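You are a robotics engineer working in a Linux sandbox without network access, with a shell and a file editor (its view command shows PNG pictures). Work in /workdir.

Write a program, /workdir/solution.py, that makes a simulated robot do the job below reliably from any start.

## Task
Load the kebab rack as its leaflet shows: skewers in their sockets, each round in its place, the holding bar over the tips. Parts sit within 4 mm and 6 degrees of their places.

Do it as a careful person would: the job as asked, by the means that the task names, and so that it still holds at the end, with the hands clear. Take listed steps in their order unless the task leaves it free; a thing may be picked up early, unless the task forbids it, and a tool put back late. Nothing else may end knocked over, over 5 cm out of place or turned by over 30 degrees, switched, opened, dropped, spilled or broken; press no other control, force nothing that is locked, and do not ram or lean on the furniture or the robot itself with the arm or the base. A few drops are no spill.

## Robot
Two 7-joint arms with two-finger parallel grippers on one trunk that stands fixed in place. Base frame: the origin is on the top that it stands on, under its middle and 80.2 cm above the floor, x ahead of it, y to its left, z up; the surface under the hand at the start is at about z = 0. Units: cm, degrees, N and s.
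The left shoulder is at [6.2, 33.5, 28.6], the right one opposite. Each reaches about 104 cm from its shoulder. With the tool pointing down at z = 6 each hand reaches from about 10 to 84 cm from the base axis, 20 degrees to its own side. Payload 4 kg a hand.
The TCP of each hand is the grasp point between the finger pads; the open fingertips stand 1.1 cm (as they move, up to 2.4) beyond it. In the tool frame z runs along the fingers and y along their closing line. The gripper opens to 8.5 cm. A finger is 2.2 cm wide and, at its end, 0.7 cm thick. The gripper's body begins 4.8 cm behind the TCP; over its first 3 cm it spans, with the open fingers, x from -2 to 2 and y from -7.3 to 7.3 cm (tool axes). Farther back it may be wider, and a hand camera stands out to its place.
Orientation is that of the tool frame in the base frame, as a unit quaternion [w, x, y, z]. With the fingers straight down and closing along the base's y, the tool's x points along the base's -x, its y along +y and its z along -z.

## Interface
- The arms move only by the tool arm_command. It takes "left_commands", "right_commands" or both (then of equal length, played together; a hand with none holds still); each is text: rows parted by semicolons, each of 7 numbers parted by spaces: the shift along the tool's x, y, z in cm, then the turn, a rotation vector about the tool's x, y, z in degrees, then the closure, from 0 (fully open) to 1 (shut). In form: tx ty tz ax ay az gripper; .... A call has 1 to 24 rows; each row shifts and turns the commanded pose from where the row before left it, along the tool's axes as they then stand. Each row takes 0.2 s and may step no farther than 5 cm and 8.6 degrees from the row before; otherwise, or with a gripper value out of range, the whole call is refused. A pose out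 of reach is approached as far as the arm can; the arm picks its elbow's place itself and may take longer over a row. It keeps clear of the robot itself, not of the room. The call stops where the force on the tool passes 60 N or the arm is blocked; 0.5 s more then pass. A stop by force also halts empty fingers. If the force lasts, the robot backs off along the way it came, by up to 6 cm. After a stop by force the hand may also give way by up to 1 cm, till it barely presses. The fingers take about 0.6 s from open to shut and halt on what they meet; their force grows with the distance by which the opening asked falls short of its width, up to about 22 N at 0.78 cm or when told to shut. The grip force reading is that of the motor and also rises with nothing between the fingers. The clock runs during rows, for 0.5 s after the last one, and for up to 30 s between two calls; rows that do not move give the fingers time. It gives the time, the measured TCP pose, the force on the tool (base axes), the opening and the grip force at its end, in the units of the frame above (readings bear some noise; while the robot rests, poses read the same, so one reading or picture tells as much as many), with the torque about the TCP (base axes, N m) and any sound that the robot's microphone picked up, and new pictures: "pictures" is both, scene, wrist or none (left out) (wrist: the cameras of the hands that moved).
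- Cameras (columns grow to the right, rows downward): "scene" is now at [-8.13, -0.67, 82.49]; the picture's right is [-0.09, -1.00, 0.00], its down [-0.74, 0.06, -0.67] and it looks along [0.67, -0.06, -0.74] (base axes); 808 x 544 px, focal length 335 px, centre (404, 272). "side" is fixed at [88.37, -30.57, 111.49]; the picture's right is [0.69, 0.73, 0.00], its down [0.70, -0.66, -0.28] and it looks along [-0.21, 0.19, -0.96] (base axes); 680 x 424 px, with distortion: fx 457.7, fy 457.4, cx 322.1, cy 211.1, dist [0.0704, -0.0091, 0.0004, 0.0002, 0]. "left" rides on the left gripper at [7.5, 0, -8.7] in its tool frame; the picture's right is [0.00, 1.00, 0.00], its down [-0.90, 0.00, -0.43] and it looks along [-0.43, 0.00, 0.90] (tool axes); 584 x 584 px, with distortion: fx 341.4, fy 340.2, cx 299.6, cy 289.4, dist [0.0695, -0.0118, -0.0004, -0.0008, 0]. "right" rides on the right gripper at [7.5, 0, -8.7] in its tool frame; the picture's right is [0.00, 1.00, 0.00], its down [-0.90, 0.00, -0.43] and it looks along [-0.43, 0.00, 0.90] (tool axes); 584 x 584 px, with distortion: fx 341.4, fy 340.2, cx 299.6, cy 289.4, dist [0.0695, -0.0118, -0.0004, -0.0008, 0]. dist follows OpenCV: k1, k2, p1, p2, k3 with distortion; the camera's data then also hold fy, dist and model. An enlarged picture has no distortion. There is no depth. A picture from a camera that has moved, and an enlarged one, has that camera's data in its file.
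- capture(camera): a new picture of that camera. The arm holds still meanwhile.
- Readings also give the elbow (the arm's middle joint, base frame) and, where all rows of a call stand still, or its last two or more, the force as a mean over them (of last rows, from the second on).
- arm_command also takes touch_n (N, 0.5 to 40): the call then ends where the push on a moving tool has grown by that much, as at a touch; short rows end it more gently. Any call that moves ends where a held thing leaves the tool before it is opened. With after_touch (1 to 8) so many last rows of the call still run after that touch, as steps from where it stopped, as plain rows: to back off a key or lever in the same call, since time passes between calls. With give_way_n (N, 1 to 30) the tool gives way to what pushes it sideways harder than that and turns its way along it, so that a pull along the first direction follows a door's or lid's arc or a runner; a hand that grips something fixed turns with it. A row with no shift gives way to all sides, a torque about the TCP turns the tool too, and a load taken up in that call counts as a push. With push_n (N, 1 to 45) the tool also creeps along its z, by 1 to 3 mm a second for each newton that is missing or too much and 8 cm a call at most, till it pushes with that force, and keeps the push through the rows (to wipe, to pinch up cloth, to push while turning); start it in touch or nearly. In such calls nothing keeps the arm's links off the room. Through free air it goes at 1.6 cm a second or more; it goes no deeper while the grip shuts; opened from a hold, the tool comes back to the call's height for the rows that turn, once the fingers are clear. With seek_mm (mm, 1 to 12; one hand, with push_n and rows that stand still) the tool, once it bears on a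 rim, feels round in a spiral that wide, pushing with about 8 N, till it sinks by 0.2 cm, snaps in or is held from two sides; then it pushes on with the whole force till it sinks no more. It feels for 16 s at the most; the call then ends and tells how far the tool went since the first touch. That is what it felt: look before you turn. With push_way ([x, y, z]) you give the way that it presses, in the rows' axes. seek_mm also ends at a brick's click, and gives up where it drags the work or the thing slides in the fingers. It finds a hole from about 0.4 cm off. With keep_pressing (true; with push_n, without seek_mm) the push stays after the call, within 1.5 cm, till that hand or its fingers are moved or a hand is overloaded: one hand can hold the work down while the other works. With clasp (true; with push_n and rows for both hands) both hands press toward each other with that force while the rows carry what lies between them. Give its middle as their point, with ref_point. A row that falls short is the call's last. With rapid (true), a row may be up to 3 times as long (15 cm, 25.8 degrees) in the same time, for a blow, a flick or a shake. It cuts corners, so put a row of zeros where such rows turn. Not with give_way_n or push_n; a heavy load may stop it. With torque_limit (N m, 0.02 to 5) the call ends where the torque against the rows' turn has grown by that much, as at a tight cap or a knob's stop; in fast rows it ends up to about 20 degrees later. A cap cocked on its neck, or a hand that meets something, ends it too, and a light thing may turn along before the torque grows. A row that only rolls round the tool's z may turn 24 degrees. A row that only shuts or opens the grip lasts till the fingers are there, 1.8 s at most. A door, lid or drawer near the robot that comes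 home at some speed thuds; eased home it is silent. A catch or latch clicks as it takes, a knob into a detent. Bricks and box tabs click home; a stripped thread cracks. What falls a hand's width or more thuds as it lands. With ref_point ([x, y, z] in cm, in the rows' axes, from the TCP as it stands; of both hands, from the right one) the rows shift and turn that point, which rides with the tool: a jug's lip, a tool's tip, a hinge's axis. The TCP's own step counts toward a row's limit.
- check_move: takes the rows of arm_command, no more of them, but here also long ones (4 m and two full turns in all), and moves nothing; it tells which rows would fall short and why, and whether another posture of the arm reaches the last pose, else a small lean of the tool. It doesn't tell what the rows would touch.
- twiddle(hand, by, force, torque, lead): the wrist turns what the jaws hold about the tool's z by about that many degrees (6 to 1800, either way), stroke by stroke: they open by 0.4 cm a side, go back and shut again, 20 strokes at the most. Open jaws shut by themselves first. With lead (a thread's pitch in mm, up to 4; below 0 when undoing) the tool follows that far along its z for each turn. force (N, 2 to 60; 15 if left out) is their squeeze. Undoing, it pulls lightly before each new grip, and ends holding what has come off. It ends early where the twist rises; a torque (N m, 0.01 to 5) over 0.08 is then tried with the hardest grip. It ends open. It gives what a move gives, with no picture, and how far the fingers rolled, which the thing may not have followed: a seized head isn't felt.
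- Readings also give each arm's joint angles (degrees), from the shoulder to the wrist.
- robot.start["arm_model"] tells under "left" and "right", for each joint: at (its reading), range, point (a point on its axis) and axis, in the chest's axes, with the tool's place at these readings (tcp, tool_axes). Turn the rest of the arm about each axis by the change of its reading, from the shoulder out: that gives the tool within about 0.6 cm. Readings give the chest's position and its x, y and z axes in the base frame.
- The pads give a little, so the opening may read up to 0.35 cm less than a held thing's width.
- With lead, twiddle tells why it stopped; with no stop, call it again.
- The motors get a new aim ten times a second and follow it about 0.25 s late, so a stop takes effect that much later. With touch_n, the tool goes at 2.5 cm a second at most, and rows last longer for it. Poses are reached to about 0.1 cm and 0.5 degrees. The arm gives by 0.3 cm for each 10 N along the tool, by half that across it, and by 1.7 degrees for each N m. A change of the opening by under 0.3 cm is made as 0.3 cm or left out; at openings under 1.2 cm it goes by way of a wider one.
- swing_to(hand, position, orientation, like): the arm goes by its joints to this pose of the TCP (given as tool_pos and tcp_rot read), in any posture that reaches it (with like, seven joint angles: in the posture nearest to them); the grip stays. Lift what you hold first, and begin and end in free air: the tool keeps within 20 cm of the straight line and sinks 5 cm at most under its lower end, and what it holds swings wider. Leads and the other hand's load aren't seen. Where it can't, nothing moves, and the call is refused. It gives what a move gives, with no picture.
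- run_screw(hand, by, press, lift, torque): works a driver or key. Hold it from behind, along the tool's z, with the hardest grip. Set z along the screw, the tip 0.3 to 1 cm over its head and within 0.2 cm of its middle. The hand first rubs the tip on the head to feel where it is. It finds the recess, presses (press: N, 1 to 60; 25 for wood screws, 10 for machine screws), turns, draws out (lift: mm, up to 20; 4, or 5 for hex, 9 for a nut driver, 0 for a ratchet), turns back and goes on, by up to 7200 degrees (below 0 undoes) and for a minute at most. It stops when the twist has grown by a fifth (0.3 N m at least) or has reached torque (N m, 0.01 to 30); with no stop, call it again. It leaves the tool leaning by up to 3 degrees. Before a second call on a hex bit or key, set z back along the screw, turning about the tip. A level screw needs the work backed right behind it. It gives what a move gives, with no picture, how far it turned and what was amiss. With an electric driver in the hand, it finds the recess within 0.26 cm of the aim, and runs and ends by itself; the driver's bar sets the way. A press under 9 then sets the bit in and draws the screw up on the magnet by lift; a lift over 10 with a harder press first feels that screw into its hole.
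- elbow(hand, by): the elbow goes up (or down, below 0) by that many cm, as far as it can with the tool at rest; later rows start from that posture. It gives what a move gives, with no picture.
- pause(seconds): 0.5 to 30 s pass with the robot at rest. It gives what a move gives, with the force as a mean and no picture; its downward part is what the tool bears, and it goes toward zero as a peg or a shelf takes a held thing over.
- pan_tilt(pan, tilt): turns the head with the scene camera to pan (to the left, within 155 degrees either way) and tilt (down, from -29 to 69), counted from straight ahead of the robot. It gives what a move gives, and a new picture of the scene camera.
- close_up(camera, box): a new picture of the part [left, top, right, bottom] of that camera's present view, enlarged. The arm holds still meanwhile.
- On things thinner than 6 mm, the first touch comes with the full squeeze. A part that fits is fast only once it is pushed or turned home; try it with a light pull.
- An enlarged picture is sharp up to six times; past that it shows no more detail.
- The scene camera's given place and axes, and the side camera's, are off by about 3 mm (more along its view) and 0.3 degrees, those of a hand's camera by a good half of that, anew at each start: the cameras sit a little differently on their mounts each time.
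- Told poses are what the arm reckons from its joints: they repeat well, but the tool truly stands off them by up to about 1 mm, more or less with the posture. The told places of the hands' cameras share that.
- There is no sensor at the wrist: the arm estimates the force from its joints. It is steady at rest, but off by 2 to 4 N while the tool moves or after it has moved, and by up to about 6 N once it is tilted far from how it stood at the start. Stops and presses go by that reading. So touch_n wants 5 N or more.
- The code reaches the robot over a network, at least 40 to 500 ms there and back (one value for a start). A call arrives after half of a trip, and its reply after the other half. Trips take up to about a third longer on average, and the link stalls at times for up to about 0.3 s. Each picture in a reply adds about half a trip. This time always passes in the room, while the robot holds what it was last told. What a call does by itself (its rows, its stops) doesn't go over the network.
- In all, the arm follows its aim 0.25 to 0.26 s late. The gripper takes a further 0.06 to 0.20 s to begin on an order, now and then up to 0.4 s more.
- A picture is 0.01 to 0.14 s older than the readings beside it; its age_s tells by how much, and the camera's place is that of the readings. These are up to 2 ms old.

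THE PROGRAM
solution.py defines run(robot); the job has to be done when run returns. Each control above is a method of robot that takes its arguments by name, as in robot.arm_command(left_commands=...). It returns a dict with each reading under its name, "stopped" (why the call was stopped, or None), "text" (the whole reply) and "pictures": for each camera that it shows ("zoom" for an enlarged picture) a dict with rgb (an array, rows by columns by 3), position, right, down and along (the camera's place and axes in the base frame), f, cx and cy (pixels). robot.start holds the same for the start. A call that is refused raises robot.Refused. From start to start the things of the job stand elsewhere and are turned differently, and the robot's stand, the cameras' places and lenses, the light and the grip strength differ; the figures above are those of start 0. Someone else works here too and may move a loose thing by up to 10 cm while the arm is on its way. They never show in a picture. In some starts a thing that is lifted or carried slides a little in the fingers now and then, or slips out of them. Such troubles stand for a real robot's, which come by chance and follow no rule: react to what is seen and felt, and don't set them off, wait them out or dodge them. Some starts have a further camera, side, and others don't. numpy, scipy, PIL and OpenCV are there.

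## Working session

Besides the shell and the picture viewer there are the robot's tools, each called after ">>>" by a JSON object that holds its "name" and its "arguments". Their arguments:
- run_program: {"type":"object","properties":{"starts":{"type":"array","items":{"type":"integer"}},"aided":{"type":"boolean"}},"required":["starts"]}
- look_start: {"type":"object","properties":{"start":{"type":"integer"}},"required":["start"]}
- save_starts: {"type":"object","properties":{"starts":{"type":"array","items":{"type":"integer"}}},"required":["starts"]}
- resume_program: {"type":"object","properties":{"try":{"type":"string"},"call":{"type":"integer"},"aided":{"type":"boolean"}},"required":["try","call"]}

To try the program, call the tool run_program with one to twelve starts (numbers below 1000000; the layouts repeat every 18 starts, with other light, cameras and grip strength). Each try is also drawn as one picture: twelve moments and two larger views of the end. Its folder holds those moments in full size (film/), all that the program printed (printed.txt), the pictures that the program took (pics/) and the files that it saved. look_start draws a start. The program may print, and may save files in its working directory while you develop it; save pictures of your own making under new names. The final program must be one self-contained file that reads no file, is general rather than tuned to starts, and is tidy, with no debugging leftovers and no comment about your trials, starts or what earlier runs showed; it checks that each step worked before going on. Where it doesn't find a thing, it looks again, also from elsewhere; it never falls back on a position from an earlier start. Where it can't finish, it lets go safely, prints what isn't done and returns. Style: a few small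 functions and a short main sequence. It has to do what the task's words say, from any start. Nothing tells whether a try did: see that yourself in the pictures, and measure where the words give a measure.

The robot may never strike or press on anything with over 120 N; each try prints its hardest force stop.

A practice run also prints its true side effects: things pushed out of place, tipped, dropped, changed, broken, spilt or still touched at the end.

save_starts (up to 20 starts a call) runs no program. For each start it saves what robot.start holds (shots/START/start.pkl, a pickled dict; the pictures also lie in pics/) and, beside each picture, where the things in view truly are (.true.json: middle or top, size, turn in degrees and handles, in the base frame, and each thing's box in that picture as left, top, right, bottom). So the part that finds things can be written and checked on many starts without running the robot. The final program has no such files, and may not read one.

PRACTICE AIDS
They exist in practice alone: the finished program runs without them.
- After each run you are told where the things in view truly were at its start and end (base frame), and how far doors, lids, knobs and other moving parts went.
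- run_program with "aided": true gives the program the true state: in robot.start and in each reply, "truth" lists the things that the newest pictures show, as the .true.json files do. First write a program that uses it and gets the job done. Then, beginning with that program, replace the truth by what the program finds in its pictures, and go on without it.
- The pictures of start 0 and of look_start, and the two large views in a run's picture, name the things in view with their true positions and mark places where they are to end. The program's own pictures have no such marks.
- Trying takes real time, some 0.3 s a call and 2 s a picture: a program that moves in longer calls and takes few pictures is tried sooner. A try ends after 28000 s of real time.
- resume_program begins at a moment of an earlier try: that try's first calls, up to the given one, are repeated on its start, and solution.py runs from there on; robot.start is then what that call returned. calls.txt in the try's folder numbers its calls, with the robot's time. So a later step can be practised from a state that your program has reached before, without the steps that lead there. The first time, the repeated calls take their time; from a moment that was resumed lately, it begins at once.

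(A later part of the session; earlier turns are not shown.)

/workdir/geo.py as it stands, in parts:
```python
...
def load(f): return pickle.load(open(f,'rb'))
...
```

```bash
cd /workdir && ls -la . src runs && cat src/motion.py
```

```text
.:
total 64
drwxr-xr-x  8 agent agent  4096 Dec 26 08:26 .
drwxr-xr-x 22 root  root   4096 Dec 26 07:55 ..
-rw-r--r--  1 agent agent  1175 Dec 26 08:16 geo.py
-rw-r--r--  1 agent agent  3082 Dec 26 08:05 lib0.py
-rw-r--r--  1 agent agent   649 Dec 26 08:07 mont.py
drwxr-xr-x  2 agent agent  4096 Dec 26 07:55 pics
drwxr-xr-x 12 agent agent  4096 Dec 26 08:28 runs
drwxr-xr-x 20 agent agent  4096 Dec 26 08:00 shots
-rw-r--r--  1 agent agent 16051 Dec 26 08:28 solution.py
drwxr-xr-x  2 agent agent  4096 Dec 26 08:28 src
drwxr-xr-x  3 agent agent  4096 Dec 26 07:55 start0
-rw-r--r--  1 agent agent   734 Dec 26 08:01 tab.py
drwxr-xr-x  2 agent agent  4096 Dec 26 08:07 v

runs:
total 48
drwxr-xr-x 12 agent agent 4096 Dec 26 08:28 .
drwxr-xr-x  8 agent agent 4096 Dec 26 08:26 ..
drwxr-xr-x  4 agent agent 4096 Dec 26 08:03 002_start0
drwxr-xr-x  4 agent agent 4096 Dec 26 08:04 003_start14
drwxr-xr-x  4 agent agent 4096 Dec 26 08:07 004_start14
drwxr-xr-x  4 agent agent 4096 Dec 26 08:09 005_start4
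drwxr-xr-x  4 agent agent 4096 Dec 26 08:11 006_start4
drwxr-xr-x  4 agent agent 4096 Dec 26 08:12 007_start4
drwxr-xr-x  4 agent agent 4096 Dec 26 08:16 008_start14
drwxr-xr-x  4 agent agent 4096 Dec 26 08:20 009_start14
drwxr-xr-x  4 agent agent 4096 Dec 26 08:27 010_start14
drwxr-xr-x  4 agent agent 4096 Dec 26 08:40 011_start14

src:
total 28
drwxr-xr-x 2 agent agent 4096 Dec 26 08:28 .
drwxr-xr-x 8 agent agent 4096 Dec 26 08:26 ..
-rw-r--r-- 1 agent agent 9751 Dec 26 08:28 aided.py
-rw-r--r-- 1 agent agent 6300 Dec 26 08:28 motion.py
import cv2
import numpy as np
from scipy.optimize import least_squares
from scipy.spatial.transform import Rotation

UP = np.array([0.0, 0.0, 1.0])
BOARD_Z = 1.0
LAYERS = (("corn", "onion", "zucchini"), ("sausage", "corn", "sausage"), ("zucchini", "sausage", "onion"))
RADIUS = {"corn": 2.2, "onion": 2.1, "zucchini": 2.0, "sausage": 1.7}
ROUND_H = 2.4
SOCKETS, POSTS = (-7.0, 0.0, 7.0), (-12.8, 12.8)
SOCKET_Z, SHOULDER_Z, PIN_Z = 4.2, 12.6, 14.1
COLLAR_R, COLLAR_H, ROD, FOOT = 1.4, 0.4, 10.8, 2.8
TIP_Z = SOCKET_Z + COLLAR_H + ROD


def unit(v):
    return v / np.linalg.norm(v, axis=-1, keepdims=True)


def wrap(angle):
    return (angle + 180) % 360 - 180


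def azimuth(v):
    return np.degrees(np.arctan2(v[1], v[0]))


def turn(axis, degrees):
    return Rotation.from_rotvec(np.asarray(axis, float) * degrees, degrees=True).as_matrix()


def frame(origin=(0, 0, 0), axes=np.eye(3)):
    pose = np.eye(4)
    pose[:3, :3], pose[:3, 3] = axes, origin
    return pose


def apply(pose, points):
    return np.asarray(points, float) @ pose[:3, :3].T + pose[:3, 3]


def raised(pose, by):
    return frame(by * UP) @ pose


def facing(heading, lean=0.0):
    """Tool axes: fingers down, camera on the side of heading, fingertips swung that way by lean."""
    return turn(UP, heading) @ turn((0, 1, 0), -lean) @ np.diag([1.0, -1.0, -1.0])


def ring(radius, z=0.0, n=12):
    a = np.arange(n) * 2 * np.pi / n
    return np.stack([radius * np.cos(a), radius * np.sin(a), np.full(n, z)], 1)


def clearance(pose, width, points, load=()):
    """Least distance from the points to the hand at this pose and opening, with its load's boxes."""
    w = width / 2
    boxes = np.array([(-1.2, 1.2, w, w + 1.4, -1.3, 2.4), (-1.6, 1.6, w, w + 3.4, -4.8, -1.0),
                      (-2.0, 2.0, w, 7.4, -4.8, -3.2), (-2.0, 2.0, 0, 7.4, -9.8, -4.7),
                      (-3.8, 3.8, 0, 3.8, -14, -9.7), (-4.7, 4.7, 0, 4.7, -36, -14),
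                      (-5.6, -2.8, 0, 1.6, -14, -8.1), (3.8, 10.1, 0, 1.6, -12, -8.1),
                      (3.0, 8.2, 0, 4.7, -21, -13), *load])
    p = (points - pose[:3, 3]) @ pose[:3, :3]
    p[:, 1] = abs(p[:, 1])
    gap = np.maximum(boxes[:, None, 0::2] - p, p - boxes[:, None, 1::2])
    return (np.linalg.norm(np.maximum(gap, 0), axis=2) + np.minimum(gap.max(2), 0)).min()


class Arm:
    UPPER, FORE, HAND = 42.1, 31.4, 31.0

    def __init__(self, robot, name):
        self.robot, self.name = robot, name
        self.side = 1 if name == "left" else -1
        self.shoulder = np.add(robot.start["chest position"], robot.start["arm_model"][name]["point"][1])
        self.home = frame((42, 42 * self.side, 36), facing(-30 * self.side))
        self.width = 8.5
        self.read(robot.start)
        self.aim = self.pose

    def read(self, reply):
        w, x, y, z = reply[self.name + "_tcp_rot"]
        self.pose = frame(reply[self.name + "_tool_pos"], Rotation.from_quat([x, y, z, w]).as_matrix())
        self.opening = reply[self.name + "_opening"]
        self.reply = reply

    def ease(self, pose):
        """Degrees left to the nearest joint's end at this pose with the elbow up; below 0 out of reach."""
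        z = pose[:3, 2]
        d = pose[:3, 3] - self.HAND * z - self.shoulder
        span = np.linalg.norm(d)
        if not 24.5 < span < self.UPPER + self.FORE:
            return -1.0 - abs(span - 49)
        bend = np.degrees(np.arccos((span ** 2 - self.UPPER ** 2 - self.FORE ** 2) / (2 * self.UPPER * self.FORE)))
        dip = np.degrees(np.arccos((span ** 2 + self.FORE ** 2 - self.UPPER ** 2) / (2 * span * self.FORE)))
        fore = turn(unit(np.cross(UP, d)), dip) @ d / span
        wrist = np.degrees(np.arccos(fore @ z))
        roll = np.degrees(np.arccos(np.clip(-unit(np.cross(fore, z)) @ pose[:3, 1], -1, 1)))
        return min(bend - 8, 145 - bend, 120 - wrist, wrist - 10, (165 - roll) / 2)

    def heading(self, pose):
        """The tool's heading, counted so that a turn between two headings never passes the wrist's stop."""
        out = azimuth(pose[:3, 3] - self.HAND * pose[:3, 2] - self.shoulder)
        return out + wrap(azimuth(pose[:3, 1]) + 90 - out)

    def line(self, a, b, step):
        ha, hb = self.heading(a), self.heading(b)
        first = turn(UP, -ha) @ a[:3, :3]
        rest = Rotation.from_matrix(first.T @ turn(UP, -hb) @ b[:3, :3]).as_rotvec(degrees=True)
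        shift = b[:3, 3] - a[:3, 3]
        n = int(max(np.linalg.norm(shift) / step, (abs(hb - ha) + np.linalg.norm(rest)) / 7.5)) + 1
        return [frame(a[:3, 3] + t * shift, turn(UP, ha + t * (hb - ha)) @ first @ turn(rest, t))
                for t in np.arange(1, n + 1) / n]

    def go(self, *goals, step=3.0, touch=None):
        """Moves through the goals along straight lines; tells whether it got there without a stop."""
        path = [self.aim]
        for goal in goals:
            path += self.line(path[-1], goal, step)
        closure = np.clip(1 - self.width / 8.5, 0, 1)
        rows = []
        for a, b in zip(path, path[1:]):
            d = np.linalg.inv(a) @ b
            row = [*d[:3, 3], *Rotation.from_matrix(d[:3, :3]).as_rotvec(degrees=True), closure]
            rows.append(" ".join(f"{v:.4f}" for v in row))
        options = {"touch_n": touch} if touch else {}
        for i in range(0, len(rows), 24):
            self.read(self.robot.arm_command(**{self.name + "_commands": "; ".join(rows[i:i + 24])}, **options))
            self.aim = path[min(i + 24, len(rows))]
            miss = np.linalg.inv(self.aim) @ self.pose
            if self.reply["stopped"] or "out of reach" in self.reply["text"] or np.linalg.norm(miss[:3, 3]) > 1:
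                self.aim = self.pose
                return False
        return True

    def jaws(self, width):
        self.width = width
        self.go(self.aim)
        return self.opening

    def unfold(self):
        """Rises and swings to the elbow-up posture at the side."""
        self.go(raised(self.aim, max(0, 40 - self.aim[2, 3])))
        x, y, z, w = Rotation.from_matrix(self.home[:3, :3]).as_quat()
        self.read(self.robot.swing_to(hand=self.name, position=raised(self.home, 4)[:3, 3].tolist(),
                                      orientation=[w, x, y, z], like=[-14, 10, 0, 85, 0, 85, 44]))
        self.aim = self.pose
```

```bash
cd /workdir && cat src/aided.py && cat geo.py && cat mont.py
```

```text
import pickle, time
N = [0]
def things(robot, name):
    return [t for t in LAST[0]['truth'] if t['name'].startswith(name)]
LAST = [None]
def snap(arm, tag, cam=None, box=None):
    cam = cam or arm.name
    r = arm.robot.close_up(camera=cam, box=box) if box else arm.robot.capture(camera=cam)
    LAST[0] = r
    pic = r['pictures']['zoom' if box else cam]
    N[0] += 1
    pic = dict(pic, pose=arm.pose, truth=r['truth'], opening=arm.opening, hand=arm.name)
    pic['rgb'] = cv2.imencode('.png', pic['rgb'])[1]
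    pickle.dump(pic, open(f'{N[0]:03d}_{tag}.pkl', 'wb'))
    return r['truth']
def near(truth, name, p):
    c = [t for t in truth if t['name'].startswith(name)]
    return min(c, key=lambda t: np.linalg.norm(np.array(t['centre']) - p)) if c else None
def column(p, r, top, z0=1.0):
    return np.vstack([ring(r, z, 8) + [p[0], p[1], 0] for z in np.arange(top, z0, -1.0)])
def say(arm, *a):
    r = arm.reply
    extra = [l for l in r['text'].split('\n') if 'reach' in l or 'sound' in l or 'hear' in l or 'left the' in l]
    print(f"{r['clock']:.0f}", arm.name, *a, np.round(arm.pose[:3, 3], 2), 'open', arm.opening, 'F', r[arm.name + '_ft_force'], 'J', np.round(r[arm.name + '_joint angles']).astype(int), r['stopped'] or '', *extra)
def grip_pose(point, heading, lean, pad):
    R = facing(heading, lean)
    return frame(point - R @ [0, 0, pad], R)
def travel(arm, goal, z):
    a = arm.aim
    z = max(z, goal[2, 3])
    ok = arm.go(raised(a, max(0, z - a[2, 3])), raised(goal, z - goal[2, 3]), goal)
    if not ok: say(arm, 'TRAVEL FAILED')
    return ok
def best(arm, point, lean, pad, width, obstacles, rise, headings=range(0, 360, 10)):
    out = []
    for h in headings:
        g = grip_pose(point, h, lean, pad)
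        e = min(arm.ease(g), arm.ease(raised(g, rise)))
        c = clearance(g, width, obstacles)
        out.append((min(e / 30, (c - 0.4) / 1.5, 1) + 0.002 * e, h))
    return max(out)
def run(robot):
    arms = [Arm(robot, 'left'), Arm(robot, 'right')]
    for a in arms: a.unfold(); say(a, 'home')
    T = snap(arms[0], 'scene', 'scene')
    K = near(robot.start['truth'], 'kebab rack', 0)
    rack = frame([*K['centre'][:2], 0], turn(UP, K['yaw'] - 90))
    fixed = [column(apply(rack, [0, y, 0]), 0.6, PIN_Z) for y in POSTS]
    fixed += [apply(rack, [[x, y, 2.4] for x in (-6, 6) for y in np.arange(-15, 15.1)] + [[x, y, 2.4] for y in (-15, 15) for x in np.arange(-6, 6.1)])]
    fixed += [apply(rack, [[-19 - 0.57 * z, y, z] for z in range(0, 28, 2) for y in range(-35, 36, 2)])]
    skewers = [np.array(t['centre']) for t in T if 'skewer' in t['name']]
    rounds = [(t['name'].split()[0], np.array(t['centre'])) for t in T if 'round' in t['name']]
    print(len(skewers), len(rounds))
    placed = []
    def obstacles():
        return np.vstack(fixed + placed + [column(p, 0.3, 14.6) for p in skewers] + [column(p, RADIUS[k], 3.4) for k, p in rounds])
    cur = [None]
    def use(arm):
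        if cur[0] is not None and cur[0] is not arm: travel(cur[0], cur[0].home, 30)
        cur[0] = arm
    for y in SOCKETS:
        sock = apply(rack, [0, y, SOCKET_Z])
        p = skewers.pop(0); obs = obstacles()
        opts = []
        for arm in arms:
            for lean in (0, -10, -20):
                s1, h1 = best(arm, np.array([*p[:2], 10.4]), lean, 0.8, 3, obs, 10)
                s2, h2 = best(arm, np.array([*sock[:2], 11.2]), lean, 0.8, 3, obs, 7)
                opts.append((min(s1, s2) - abs(lean) / 100, arm.name, arm, lean, h1, h2))
        s, _, arm, lean, h1, h2 = max(opts); print('skewer plan', round(s, 2), arm.name, lean, h1, h2)
        use(arm); arm.width = 3.0
        g = grip_pose(np.array([*p[:2], 10.4]), h1, lean, 0.8)
        travel(arm, raised(g, 9), 22)
        t = near(snap(arm, 'sk_look'), 'steel', p); print('  at', t['centre'], t['tilt'], 'was', p)
        g = grip_pose(np.array([*t['centre'][:2], 10.4]), h1, lean, 0.8)
        arm.go(raised(g, 7)); arm.go(g, touch=10); arm.jaws(0); say(arm, 'gripped')
        arm.go(raised(g, 4), step=1); 
        g = grip_pose(np.array([*sock[:2], 11.2]), h2, lean, 0.8)
        a = raised(g, 6.4); out = rack[:3, 0] * 7
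        travel(arm, frame(out) @ a, 18.5); arm.go(a); say(arm, 'hover')
        t = near(snap(arm, 'sk_hover'), 'steel', arm.pose[:3, 3]); snap(arm, 'sk_hoverz', box=[210, 190, 390, 370])
        print('  held', t['centre'], t['tilt'], 'want', np.round(sock + [0, 0, 4.4 + 6.4], 2))
        if arm.opening < 0.3: print('  LOST', t); snap(arm, 'lost', 'scene'); continue
        d = np.array([*(sock[:2] - t['centre'][:2]), 0]) * 1.0
        g = frame(d) @ g
        arm.go(raised(g, 2.9)); ok = arm.go(raised(g, 1.8), step=0.15, touch=6) and arm.go(raised(g, -0.1), step=0.4, touch=6); say(arm, 'inserted', ok)
        arm.jaws(3); arm.go(raised(arm.aim, 9))
        t = near(snap(arm, 'sk_done'), 'steel', sock); print('  done', t['centre'], t['tilt'], t['foot_top_z'])
        placed.append(column(sock, 0.3, TIP_Z))
    for level, layer in enumerate(LAYERS):
        for i, (y, kind) in enumerate(zip(SOCKETS, layer)):
            sock = apply(rack, [0, y, SOCKET_Z]); zc = SOCKET_Z + COLLAR_H + ROUND_H * (level + 0.5)
            w = 2 * RADIUS[kind] + 1.8
            opts = []
            mine = placed.pop(0)
            for j, (k, p) in enumerate(list(rounds)):
                if k != kind: continue
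                rounds.pop(j); obs = obstacles(); rounds.insert(j, (k, p))
                for arm in arms:
                    for lean in (25, 32):
                        s1, h1 = best(arm, p + 0.7 * UP, lean, 1.3, w, np.vstack([obs, mine]), 8)
                        pl = []
                        for h in range(0, 360, 10):
                            g = grip_pose(np.array([*sock[:2], zc + 0.7]), h, lean, 1.3)
                            e = min(arm.ease(g), arm.ease(raised(g, 19 - zc)))
                            if e < 0: continue
                            drop = next(d for d in np.arange(0.1, 20, 0.3) if clearance(raised(g, d), w - 0.8, obs) > 0.6)
                            pl.append((min(e / 30, 1) - drop / 6 + 0.001 * e, h, drop))
                        if pl:
                            s2, h2, drop = max(pl)
                            opts.append((min(s1, 1) + s2 - (lean - 25) / 30 - 10 * (s1 < 0), j, arm.name, arm, lean, h1, h2, drop, s1))
            placed.append(mine)
            s, j, _, arm, lean, h1, h2, drop, s1 = max(opts); print(kind, 'plan', round(s, 2), round(s1, 2), arm.name, lean, h1, h2, 'drop', round(drop, 1))
            p = rounds.pop(j)[1]
            use(arm); arm.width = w
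            travel(arm, raised(grip_pose(p + 0.7 * UP, h1, lean, 1.3), 8), 23)
            t = near(snap(arm, 'rd_look'), kind, p); print('  at', t['centre'], t['tilt'], 'was', p)
            g = grip_pose(np.array(t['centre']) + (0.7 + 0.3 * (t['tilt'] > 5)) * UP, h1, lean, 1.3)
            arm.go(raised(g, 4)); arm.go(g, touch=10)
            t = near(snap(arm, 'rd_pre'), kind, p); print('  pre', t['centre'], t['tilt'])
            arm.jaws(0); say(arm, 'gripped')
            arm.go(raised(g, 3), step=1)
            g = grip_pose(np.array([*sock[:2], zc + 0.7]), h2, lean, 1.3)
            hover = raised(g, 18.6 - zc)
            travel(arm, frame(-3.5 * turn(UP, h2)[:, 0]) @ hover, 20); say(arm, 'hover')
            t = near(snap(arm, 'rd_hover'), kind, arm.pose[:3, 3])
            held = np.array(t['centre']) - (apply(arm.pose, [0, 0, 1.3]) - 0.7 * UP); print('  held off', np.round(held, 2), t['tilt'])
            if arm.opening < 1: print('  LOST', t); snap(arm, 'lost', 'scene'); continue
            g = frame(-held) @ g
            arm.go(raised(g, 18.0 - zc)); arm.go(raised(g, 17.0 - zc), step=0.5)
            ok = arm.go(raised(g, 15.5 - zc), step=0.25, touch=6) and arm.go(raised(g, drop), touch=6); say(arm, 'threaded', ok)
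            arm.jaws(w - 0.8); say(arm, 'released'); arm.go(raised(arm.aim, 21 - arm.aim[2, 3]), step=2)
            t = near(snap(arm, 'rd_done'), kind, np.array([*sock[:2], zc])); print('  done', np.round(np.array(t['centre']) - [*sock[:2], zc], 2), t['tilt'])
    B = near(T, 'holding', 0); p = np.array(B['centre']); obs = np.vstack(fixed)
    opts = []
    for arm in arms:
        for lean in (0, 10, -10, 20, -20):
            s1, h1 = best(arm, p, lean, 1.6, 4.5, obs, 10, (B['yaw'], B['yaw'] + 180))
            s2, h2 = best(arm, apply(rack, [0, 0, 13]), lean, 1.6, 4.5, obs, 6, (K['yaw'], K['yaw'] + 180))
            opts.append((min(s1, s2) - abs(lean) / 100, lean, arm.name, arm, h1, h2))
    s, lean, _, arm, h1, h2 = max(opts); print('bar plan', round(s, 2), arm.name, lean, h1, h2)
    use(arm); arm.width = 4.5
    travel(arm, raised(grip_pose(p, h1, lean, 1.6), 12), 23)
    t = near(snap(arm, 'bar_look'), 'holding', p); print('  at', t['centre'], t['tilt'], t['yaw'], 'was', p)
    g = grip_pose(np.array(t['centre']), h1, lean, 1.6)
    arm.go(raised(g, 4)); arm.go(g, touch=10); arm.jaws(0); say(arm, 'gripped')
    arm.go(raised(g, 3), step=1)
    g = grip_pose(apply(rack, [0, 0, 13]), h2, lean, 1.6)
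    travel(arm, frame(rack[:3, 0] * 3) @ raised(g, 5), 20); say(arm, 'hover')
    t = near(snap(arm, 'bar_hover'), 'holding', p); held = np.array(t['centre']) - apply(arm.pose, [0, 0, 1.6]); print('  held off', np.round(held, 2), t['tilt'], t['yaw'])
    if arm.opening < 1: print('  LOST', t); snap(arm, 'lost', 'scene'); return
    g = frame(-held) @ g
    arm.go(raised(g, 4), raised(g, 3.2), step=1); ok = arm.go(raised(g, -0.1), step=0.25, touch=8); say(arm, 'laid', ok)
    arm.jaws(4.5); arm.go(raised(arm.aim, 10)); t = near(snap(arm, 'bar_done'), 'holding', p); print('  done', t['centre'], t['tilt'], t['yaw'])
    travel(arm, arm.home, 30); snap(arm, 'end', 'scene')
import pickle,numpy as np,cv2
def load(f): return pickle.load(open(f,'rb'))
def ray(pic,uv):
    uv=np.array(uv,float).reshape(-1,2)
    x=(uv[:,0]-pic['cx'])/pic['f']; y=(uv[:,1]-pic['cy'])/pic.get('fy',pic['f'])
    if 'dist' in pic:
        p=cv2.undistortPoints(np.stack([x,y],1)[:,None],np.eye(3),np.array(pic['dist']))[:,0]; x,y=p.T
    return x[:,None]*pic['right']+y[:,None]*pic['down']+pic['along']
def on(pic,uv,axis,val):
    d=ray(pic,uv); t=(val-pic['position'][axis])/d[:,axis]
    return np.round(pic['position']+t[:,None]*d,2)
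def proj(pic,P):
    d=np.array(P,float)-pic['position']; z=d@pic['along']
    x,y=(d@pic['right'])/z,(d@pic['down'])/z
    if 'dist' in pic:
        k1,k2,p1,p2,k3=pic['dist']; r2=x*x+y*y; k=1+k1*r2+k2*r2*r2
        x,y=x*k+2*p1*x*y+p2*(r2+2*x*x),y*k+p1*(r2+2*y*y)+2*p2*x*y
    return np.stack([pic['cx']+pic['f']*x,pic['cy']+pic.get('fy',pic['f'])*y],-1)
def truth(s):
    import json,glob
    seen={}
    for f in glob.glob(f'shots/{s}/pics/*.true.json'):
        for t in json.load(open(f))['things']: seen[(t['name'],tuple(t['centre']))]=t
    T={}
    for k in sorted(seen): T.setdefault(k[0],[]).append(seen[k])
    return T
import sys
from PIL import Image, ImageDraw
def mont(files,out,cols=3,size=None):
    ims=[Image.open(f).convert('RGB') for f in files]
    if size: ims=[im.resize((size,int(im.height*size/im.width)),Image.LANCZOS) for im in ims]
    w=max(i.width for i in ims); h=max(i.height for i in ims)
    W=Image.new('RGB',(w*min(cols,len(ims)),h*((len(ims)+cols-1)//cols)))
    for i,(f,im) in enumerate(zip(files,ims)):
        ImageDraw.Draw(im).text((3,3),f.split('/')[-1],fill=(255,255,0))
        W.paste(im,((i%cols)*w,(i//cols)*h))
    W.save(out)
if __name__=='__main__':
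    mont(sys.argv[4:],sys.argv[1],int(sys.argv[2]),int(sys.argv[3]) or None)
```

```bash
cd /workdir && ls runs/011_start14 | head -100 | tr '\n' ' '; python mont.py v/a.png 3 600 shots/0/pics/*scene*.png shots/5/pics/*scene*.png shots/13/pics/*scene*.png shots/2/pics/*scene*.png shots/9/pics/*scene*.png shots/16/pics/*scene*.png; ls runs/011_start14/pics | head -20; cat runs/011_start14/printed.txt | head -90
```

```text
001_scene.pkl 002_sk_look.pkl 003_sk_hover.pkl 004_sk_hoverz.pkl 005_sk_done.pkl 006_sk_look.pkl 007_sk_hover.pkl 008_sk_hoverz.pkl 009_sk_done.pkl 010_sk_look.pkl 011_sk_hover.pkl 012_sk_hoverz.pkl 013_sk_done.pkl 014_rd_look.pkl 015_rd_pre.pkl 016_rd_hover.pkl 017_lost.pkl 018_rd_look.pkl 019_rd_pre.pkl 020_rd_hover.pkl 021_rd_done.pkl 022_rd_look.pkl 023_rd_pre.pkl 024_rd_hover.pkl 025_rd_done.pkl 026_rd_look.pkl 027_rd_pre.pkl 028_rd_hover.pkl 029_rd_done.pkl 030_rd_look.pkl 031_rd_pre.pkl 032_rd_hover.pkl 033_rd_done.pkl 034_rd_look.pkl 035_rd_pre.pkl 036_rd_hover.pkl 037_rd_done.pkl 038_rd_look.pkl 039_rd_pre.pkl 040_rd_hover.pkl 041_rd_done.pkl 042_rd_look.pkl 043_rd_pre.pkl 044_rd_hover.pkl 045_rd_done.pkl 046_rd_look.pkl 047_rd_pre.pkl 048_rd_hover.pkl 049_rd_done.pkl 050_bar_look.pkl 051_bar_hover.pkl 052_bar_done.pkl 053_end.pkl calls.txt film film.png pics printed.txt solution.py 000_left.json
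000_left.png
000_right.json
000_right.png
000_scene.json
000_scene.png
000_side.json
000_side.png
007_scene.json
007_scene.png
010_left.json
010_left.png
018_left.json
018_left.png
020_zoom.json
020_zoom.png
028_left.json
028_left.png
031_left.json
031_left.png
7 left home [41.98 42.02 39.97] open 8.51 F [0.0, 0.7, 0.0] J [-12   8   3  81   0  91  45] 
19 right home [ 42.03 -41.95  40.01] open 8.51 F [2.1, -2.5, 0.3] J [-13   8   1  81   0  92  44] 
3 9
skewer plan 0.77 left -20 250 80
  at [67.5, 16.0, 7.8] 0 was [67.5 16.   7.8]
31 left gripped [67.45 15.79 11.15] open 0.59 F [0.0, 1.2, 0.3] J [ 19  57 -14  56  33  74  71] 
35 left TRAVEL FAILED [67.11 10.98 18.45] open 0.59 F [-0.9, 1.2, 1.4] J [ 27  72  -9   7  26 113  56]  left hand out of reach, approached as far as the arm can: row 7 (row 7: joint 4, 6 at its end (1 is at the shoulder); short by 0.9 cm and 5.0 degrees)
36 left hover [67.1  10.86 18.39] open 0.59 F [-0.3, 0.2, 0.8] J [ 27  74  -9   3  26 115  57]  left hand out of reach, approached as far as the arm can: row 1 (row 1: joint 4, 6 at its end (1 is at the shoulder); short by 1.1 cm and 7.0 degrees)
  held [67.1, 11.1, 15.1] 0 want [ 58.5 -14.   15. ]
59 left inserted False [64.68  4.87 17.12] open 0.59 F [-0.7, 1.8, 1.3] J [ 31  77 -94   1 105 115  31] 
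  done [59.6, 6.5, 2.9] 91 [0.9, 5.0]
skewer plan 1.06 left 0 320 320
64 left TRAVEL FAILED [64.73  4.87 19.38] open 3.0 F [-0.5, 2.7, 0.4] J [  31   75 -100    1  111  116   31]  left hand out of reach, approached as far as the arm can: row 2 (row 2: joint 4, 6 at its end (1 is at the shoulder); short by 2.6 cm and 1.0 degrees)
  at [67.5, 23.0, 7.8] 0 was [67.5 23.   7.8]
72 left gripped [67.48 23.01 11.27] open 0.59 F [0.1, 1.1, 1.2] J [-15  76 -85  59  75  93  -3] 
77 left TRAVEL FAILED [65.51 -5.1  18.53] open 0.59 F [0.9, 1.4, 0.1] J [ 32  74 -76   4  75 104   4]  left hand out of reach, approached as far as the arm can: row 13 (row 13: joint 4 at its end (1 is at the shoulder); short by 1.9 cm and 0.0 degrees)
79 left hover [58.51 -6.99 18.45] open 0.59 F [-0.1, 1.5, 0.2] J [ 21  70 -79  38  68  99 -19] 
  held [58.5, -7.0, 15.0] 0 want [58.5 -7.  15. ]
84 left inserted True [58.44 -6.99 11.86] open 0.59 F [0.0, 1.2, 0.9] J [ 19  74 -78  46  70  93 -23] 
  done [58.5, -7.0, 8.4] 0 [1.6, 15.2]
skewer plan 1.08 left 0 350 310
  at [67.5, 30.0, 7.8] 0 was [67.5 30.   7.8]
98 left gripped [67.48 30.01 11.18] open 0.59 F [-0.4, -0.2, 0.8] J [-22  73 -80  61  70  90 -27] 
105 left hover [58.46 -0.09 18.39] open 0.59 F [0.4, 1.1, -0.9] J [ 10  68 -83  53  68  97 -13] 
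  held [58.5, -0.1, 14.9] 0 want [58.5  0.  15. ]
112 left inserted True [58.5   0.06 11.91] open 0.59 F [1.3, -0.3, 0.9] J [  8  73 -81  59  71  91 -16] 
  done [58.5, 0.0, 8.4] 0 [1.6, 15.2]
corn plan 1.56 1.07 right 25 50 80 drop 2.8
  at [66.1, -44.3, 2.2] 0 was [ 66.1 -44.3   2.2]
  pre [61.3, -41.1, 2.4] 7
134 right gripped [ 65.8  -44.78   4.17] open 0.0 F [0.6, -1.3, 2.1] J [-29  53 -10  82 -25  40  92] 
139 right hover [ 57.87 -17.99  20.57] open 0.0 F [2.7, -1.3, 0.4] J [ -8  33 -17  87 -18  55  84] 
  held off [ -0.47  -9.45 -16.49] 0
  LOST {'name': 'corn round', 'centre': [57.5, -26.9, 2.2], 'size': [4.6, 4.4, 2.4], 'yaw': 169.0, 'tilt': 0, 'foot_top_z': [1.0, 3.4]}
onion plan 1.57 1.08 right 25 310 90 drop 2.8
  at [75.1, -26.1, 2.2] 0 was [ 75.1 -26.1   2.2]
  pre [75.1, -26.1, 2.2] 0
155 right gripped [ 74.87 -25.8    4.25] open 4.19 F [1.8, 0.2, 0.4] J [ 32  64  38  64 -15  47 -58] 
163 right hover [ 58.64 -11.12  20.6 ] open 4.19 F [2.0, -2.2, 1.2] J [ -4  39 -24  79 -11  58  81] 
  held off [ 0.05 -0.13 -0.12] 1
171 right threaded True [58.56 -7.48 10.74] open 4.19 F [2.3, -2.0, 0.0] J [  0  47 -24  84 -10  44  81] 
172 right released [58.56 -7.48 10.74] open 5.21 F [2.5, -2.0, 0.3] J [  0  47 -24  84 -10  44  81] 
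  done [ 0.   0.  -0.2] 0
zucchini plan 1.65 1.08 right 25 70 110 drop 2.2
  at [72.5, -18.3, 2.2] 0 was [ 72.5 -18.3   2.2]
  pre [72.5, -18.3, 2.2] 0
187 right gripped [ 72.5  -18.94   4.31] open 3.93 F [1.7, -0.8, 0.0] J [ -6  61 -18  65 -11  46  76] 
192 right hover [60.02 -3.91 20.73] open 3.93 F [1.2, -2.3, 0.7] J [  5  49 -26  59  -6  74  89] 
  held off [ 0.07  0.09 -0.25] 0
200 right threaded True [58.8  -0.71 10.26] open 3.93 F [1.4, -0.8, -1.0] J [  7  56 -26  67  -5  59  90] 
201 right released [58.79 -0.71 10.39] open 5.05 F [2.2, -0.2, -0.6] J [  7  56 -26  67  -5  60  90] 
  done [ 0.   0.  -0.2] 0
sausage plan 1.97 1.08 right 25 290 80 drop 0.4
  at [76.2, -46.6, 2.2] 0 was [ 76.2 -46.6   2.2]
  pre [76.2, -46.6, 2.2] 0
220 right gripped [ 76.01 -46.25   4.32] open 3.43 F [1.4, -0.4, -1.1] J [ 14  68  39  55 -16  54 -61] 
228 right hover [ 57.93 -18.07  20.73] open 3.43 F [2.7, -1.8, 0.7] J [-14  35 -27  87 -11  54  78] 
  held off [-0.03 -0.17 -0.25] 0
236 right threaded True [ 58.54 -14.39  10.99] open 3.43 F [1.8, -0.2, 1.2] J [ -9  44 -25  92 -11  39  79] 
237 right released [ 58.53 -14.39  10.99] open 4.46 F [1.9, -0.2, 1.4] J [ -9  44 -25  92 -11  39  79] 
  done [ 0.1  0.  -3. ] 0
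corn plan 1.61 0.65 right 25 60 90 drop 0.4
  at [57.5, -26.9, 2.2] 0 was [ 57.5 -26.9   2.2]
  pre [57.5, -26.9, 2.2] 0
249 right gripped [ 57.33 -27.45   4.36] open 4.19 F [1.4, -1.2, 0.8] J [-23  46 -24 105 -16  22  82] 
253 right hover [ 58.54 -11.13  20.78] open 4.19 F [2.1, -1.9, 0.7] J [ -6  40 -28  79  -8  58  79] 
  held off [ 0.06 -0.02 -0.3 ] 0
261 right threaded True [58.54 -7.64 11.11] open 4.19 F [1.2, -0.1, 0.9] J [ -2  47 -26  84  -8  45  80] 
262 right released [58.54 -7.65 11.12] open 5.41 F [1.4, -0.2, 1.3] J [ -2  47 -26  84  -8  45  80] 
  done [ 0.   0.  -0.2] 0
sausage plan 2.01 1.02 right 25 70 110 drop 0.1
  at [64.2, -30.8, 2.2] 0 was [ 64.2 -30.8   2.2]
  pre [64.2, -30.8, 2.2] 0
276 right gripped [ 64.08 -31.42   4.49] open 3.33 F [1.4, -1.4, 2.3] J [-24  53 -21  85 -13  40  90] 
281 right hover [59.92 -3.92 20.86] open 3.33 F [2.3, -0.6, 1.1] J [  3  50 -30  59  -3  73  88] 
  held off [ 0.06  0.1  -0.38] 0
290 right threaded True [58.73 -0.72 10.97] open 3.33 F [1.8, -1.7, 1.3] J [  6  56 -29  67  -2  59  88] 
291 right released [58.73 -0.72 10.99] open 4.46 F [1.9, -1.8, 1.5] J [  6  56 -29  67  -2  59  88] 
  done [ 0.   0.  -0.2] 0
zucchini plan 1.76 0.75 right 25 280 80 drop 0.1
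  at [50.8, -49.1, 2.2] 0 was [ 50.8 -49.1   2.2]
  pre [50.8, -49.1, 2.2] 0
307 right gripped [ 50.74 -48.58   4.49] open 3.96 F [-0.5, -0.7, 3.1] J [ 19  45  33 112   4  21 -78] 
316 right hover [ 57.83 -18.07  20.88] open 3.96 F [0.9, -1.5, 1.9] J [-18  36 -34  87  -5  53  73] 
  held off [-0.03 -0.07 -0.4 ] 1
323 right threaded True [ 58.49 -14.52  13.37] open 3.96 F [2.2, -1.3, -0.1] J [-13  43 -32  90  -2  42  71] 
324 right released [ 58.5  -14.52  13.39] open 5.05 F [3.0, -1.3, 1.1] J [-13  43 -33  90  -2  42  72] 
  done [ 0.2 -0.1 -3. ] 0
sausage plan 1.73 0.94 left 32 320 270 drop 0.1
339 left TRAVEL FAILED [ 48.15 -39.19  23.11] open 5.21 F [0.9, 2.8, -1.3] J [ 56  67 -53  24  67  71 -38]  left hand out of reach, approached as far as the arm can: row 5 (row 5: the arm would meet the other arm; short by 0.9 cm and 0.0 degrees)
```

View /workdir/v/a.png

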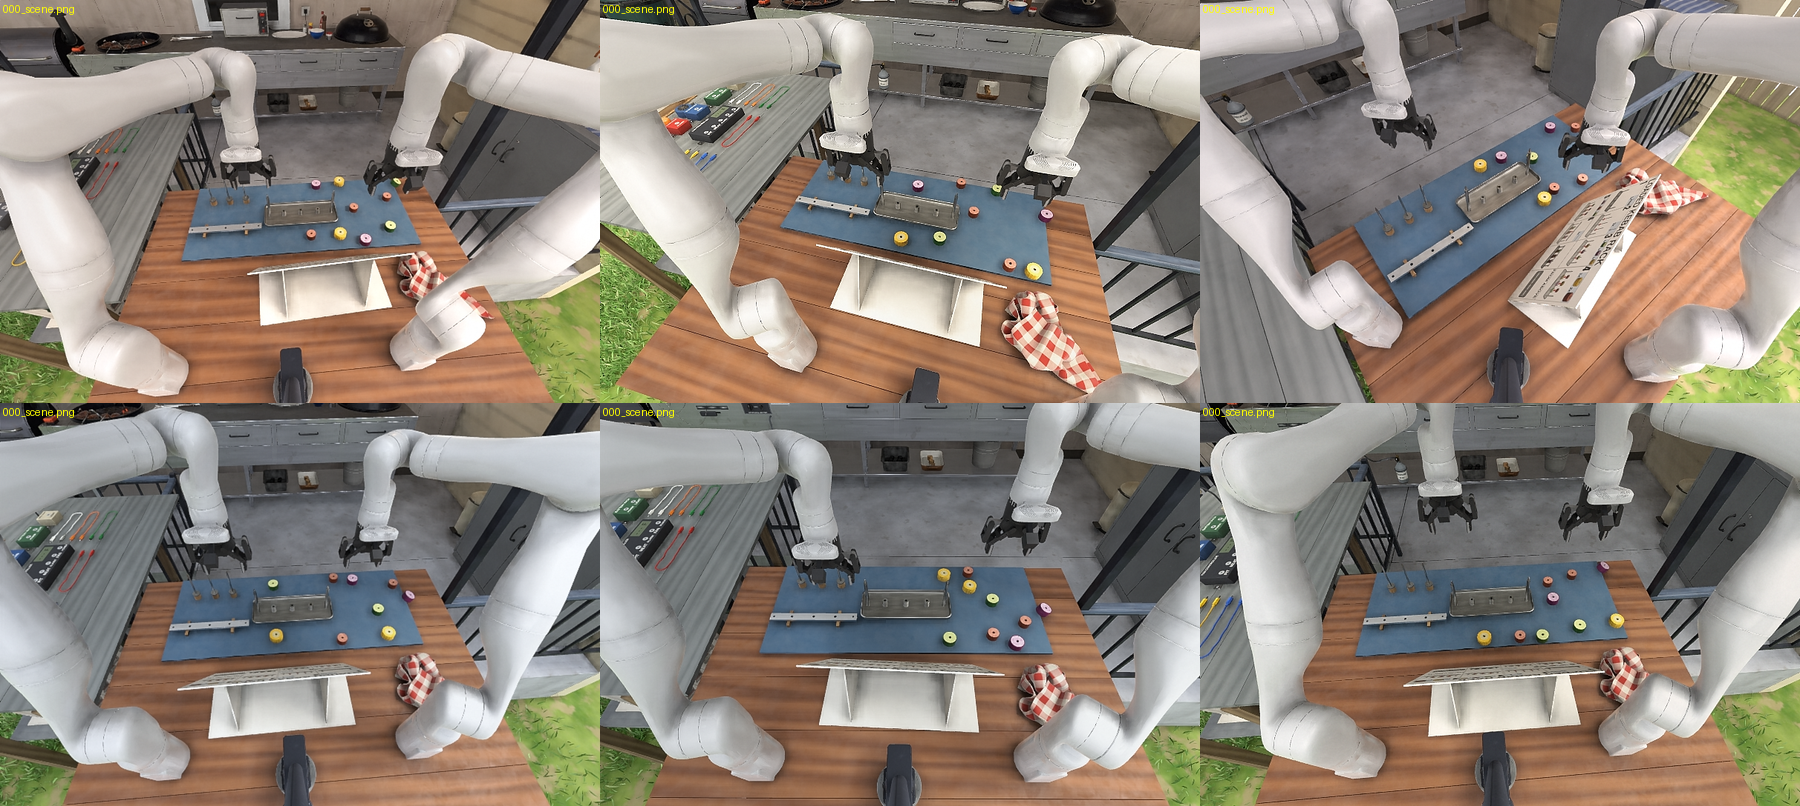

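```bash
cd /workdir && mkdir -p v/r11 && python -c "
import pickle,glob,cv2
for f in sorted(glob.glob('runs/011_start14/*.pkl')):
    p=pickle.load(open(f,'rb')); im=cv2.imdecode(p['rgb'],1)
    cv2.imwrite('v/r11/'+f.split('/')[-1][:-4]+'.png',im[:,:,::-1])
" && python mont.py v/a.png 3 584 v/r11/00[2356789]_*.png v/r11/010* v/r11/011*; python mont.py v/b.png 3 584 v/r11/01[89]_*.png v/r11/02[01]* v/r11/038* v/r11/039* v/r11/040* v/r11/041* v/r11/048*
```

```text
(no output)
```

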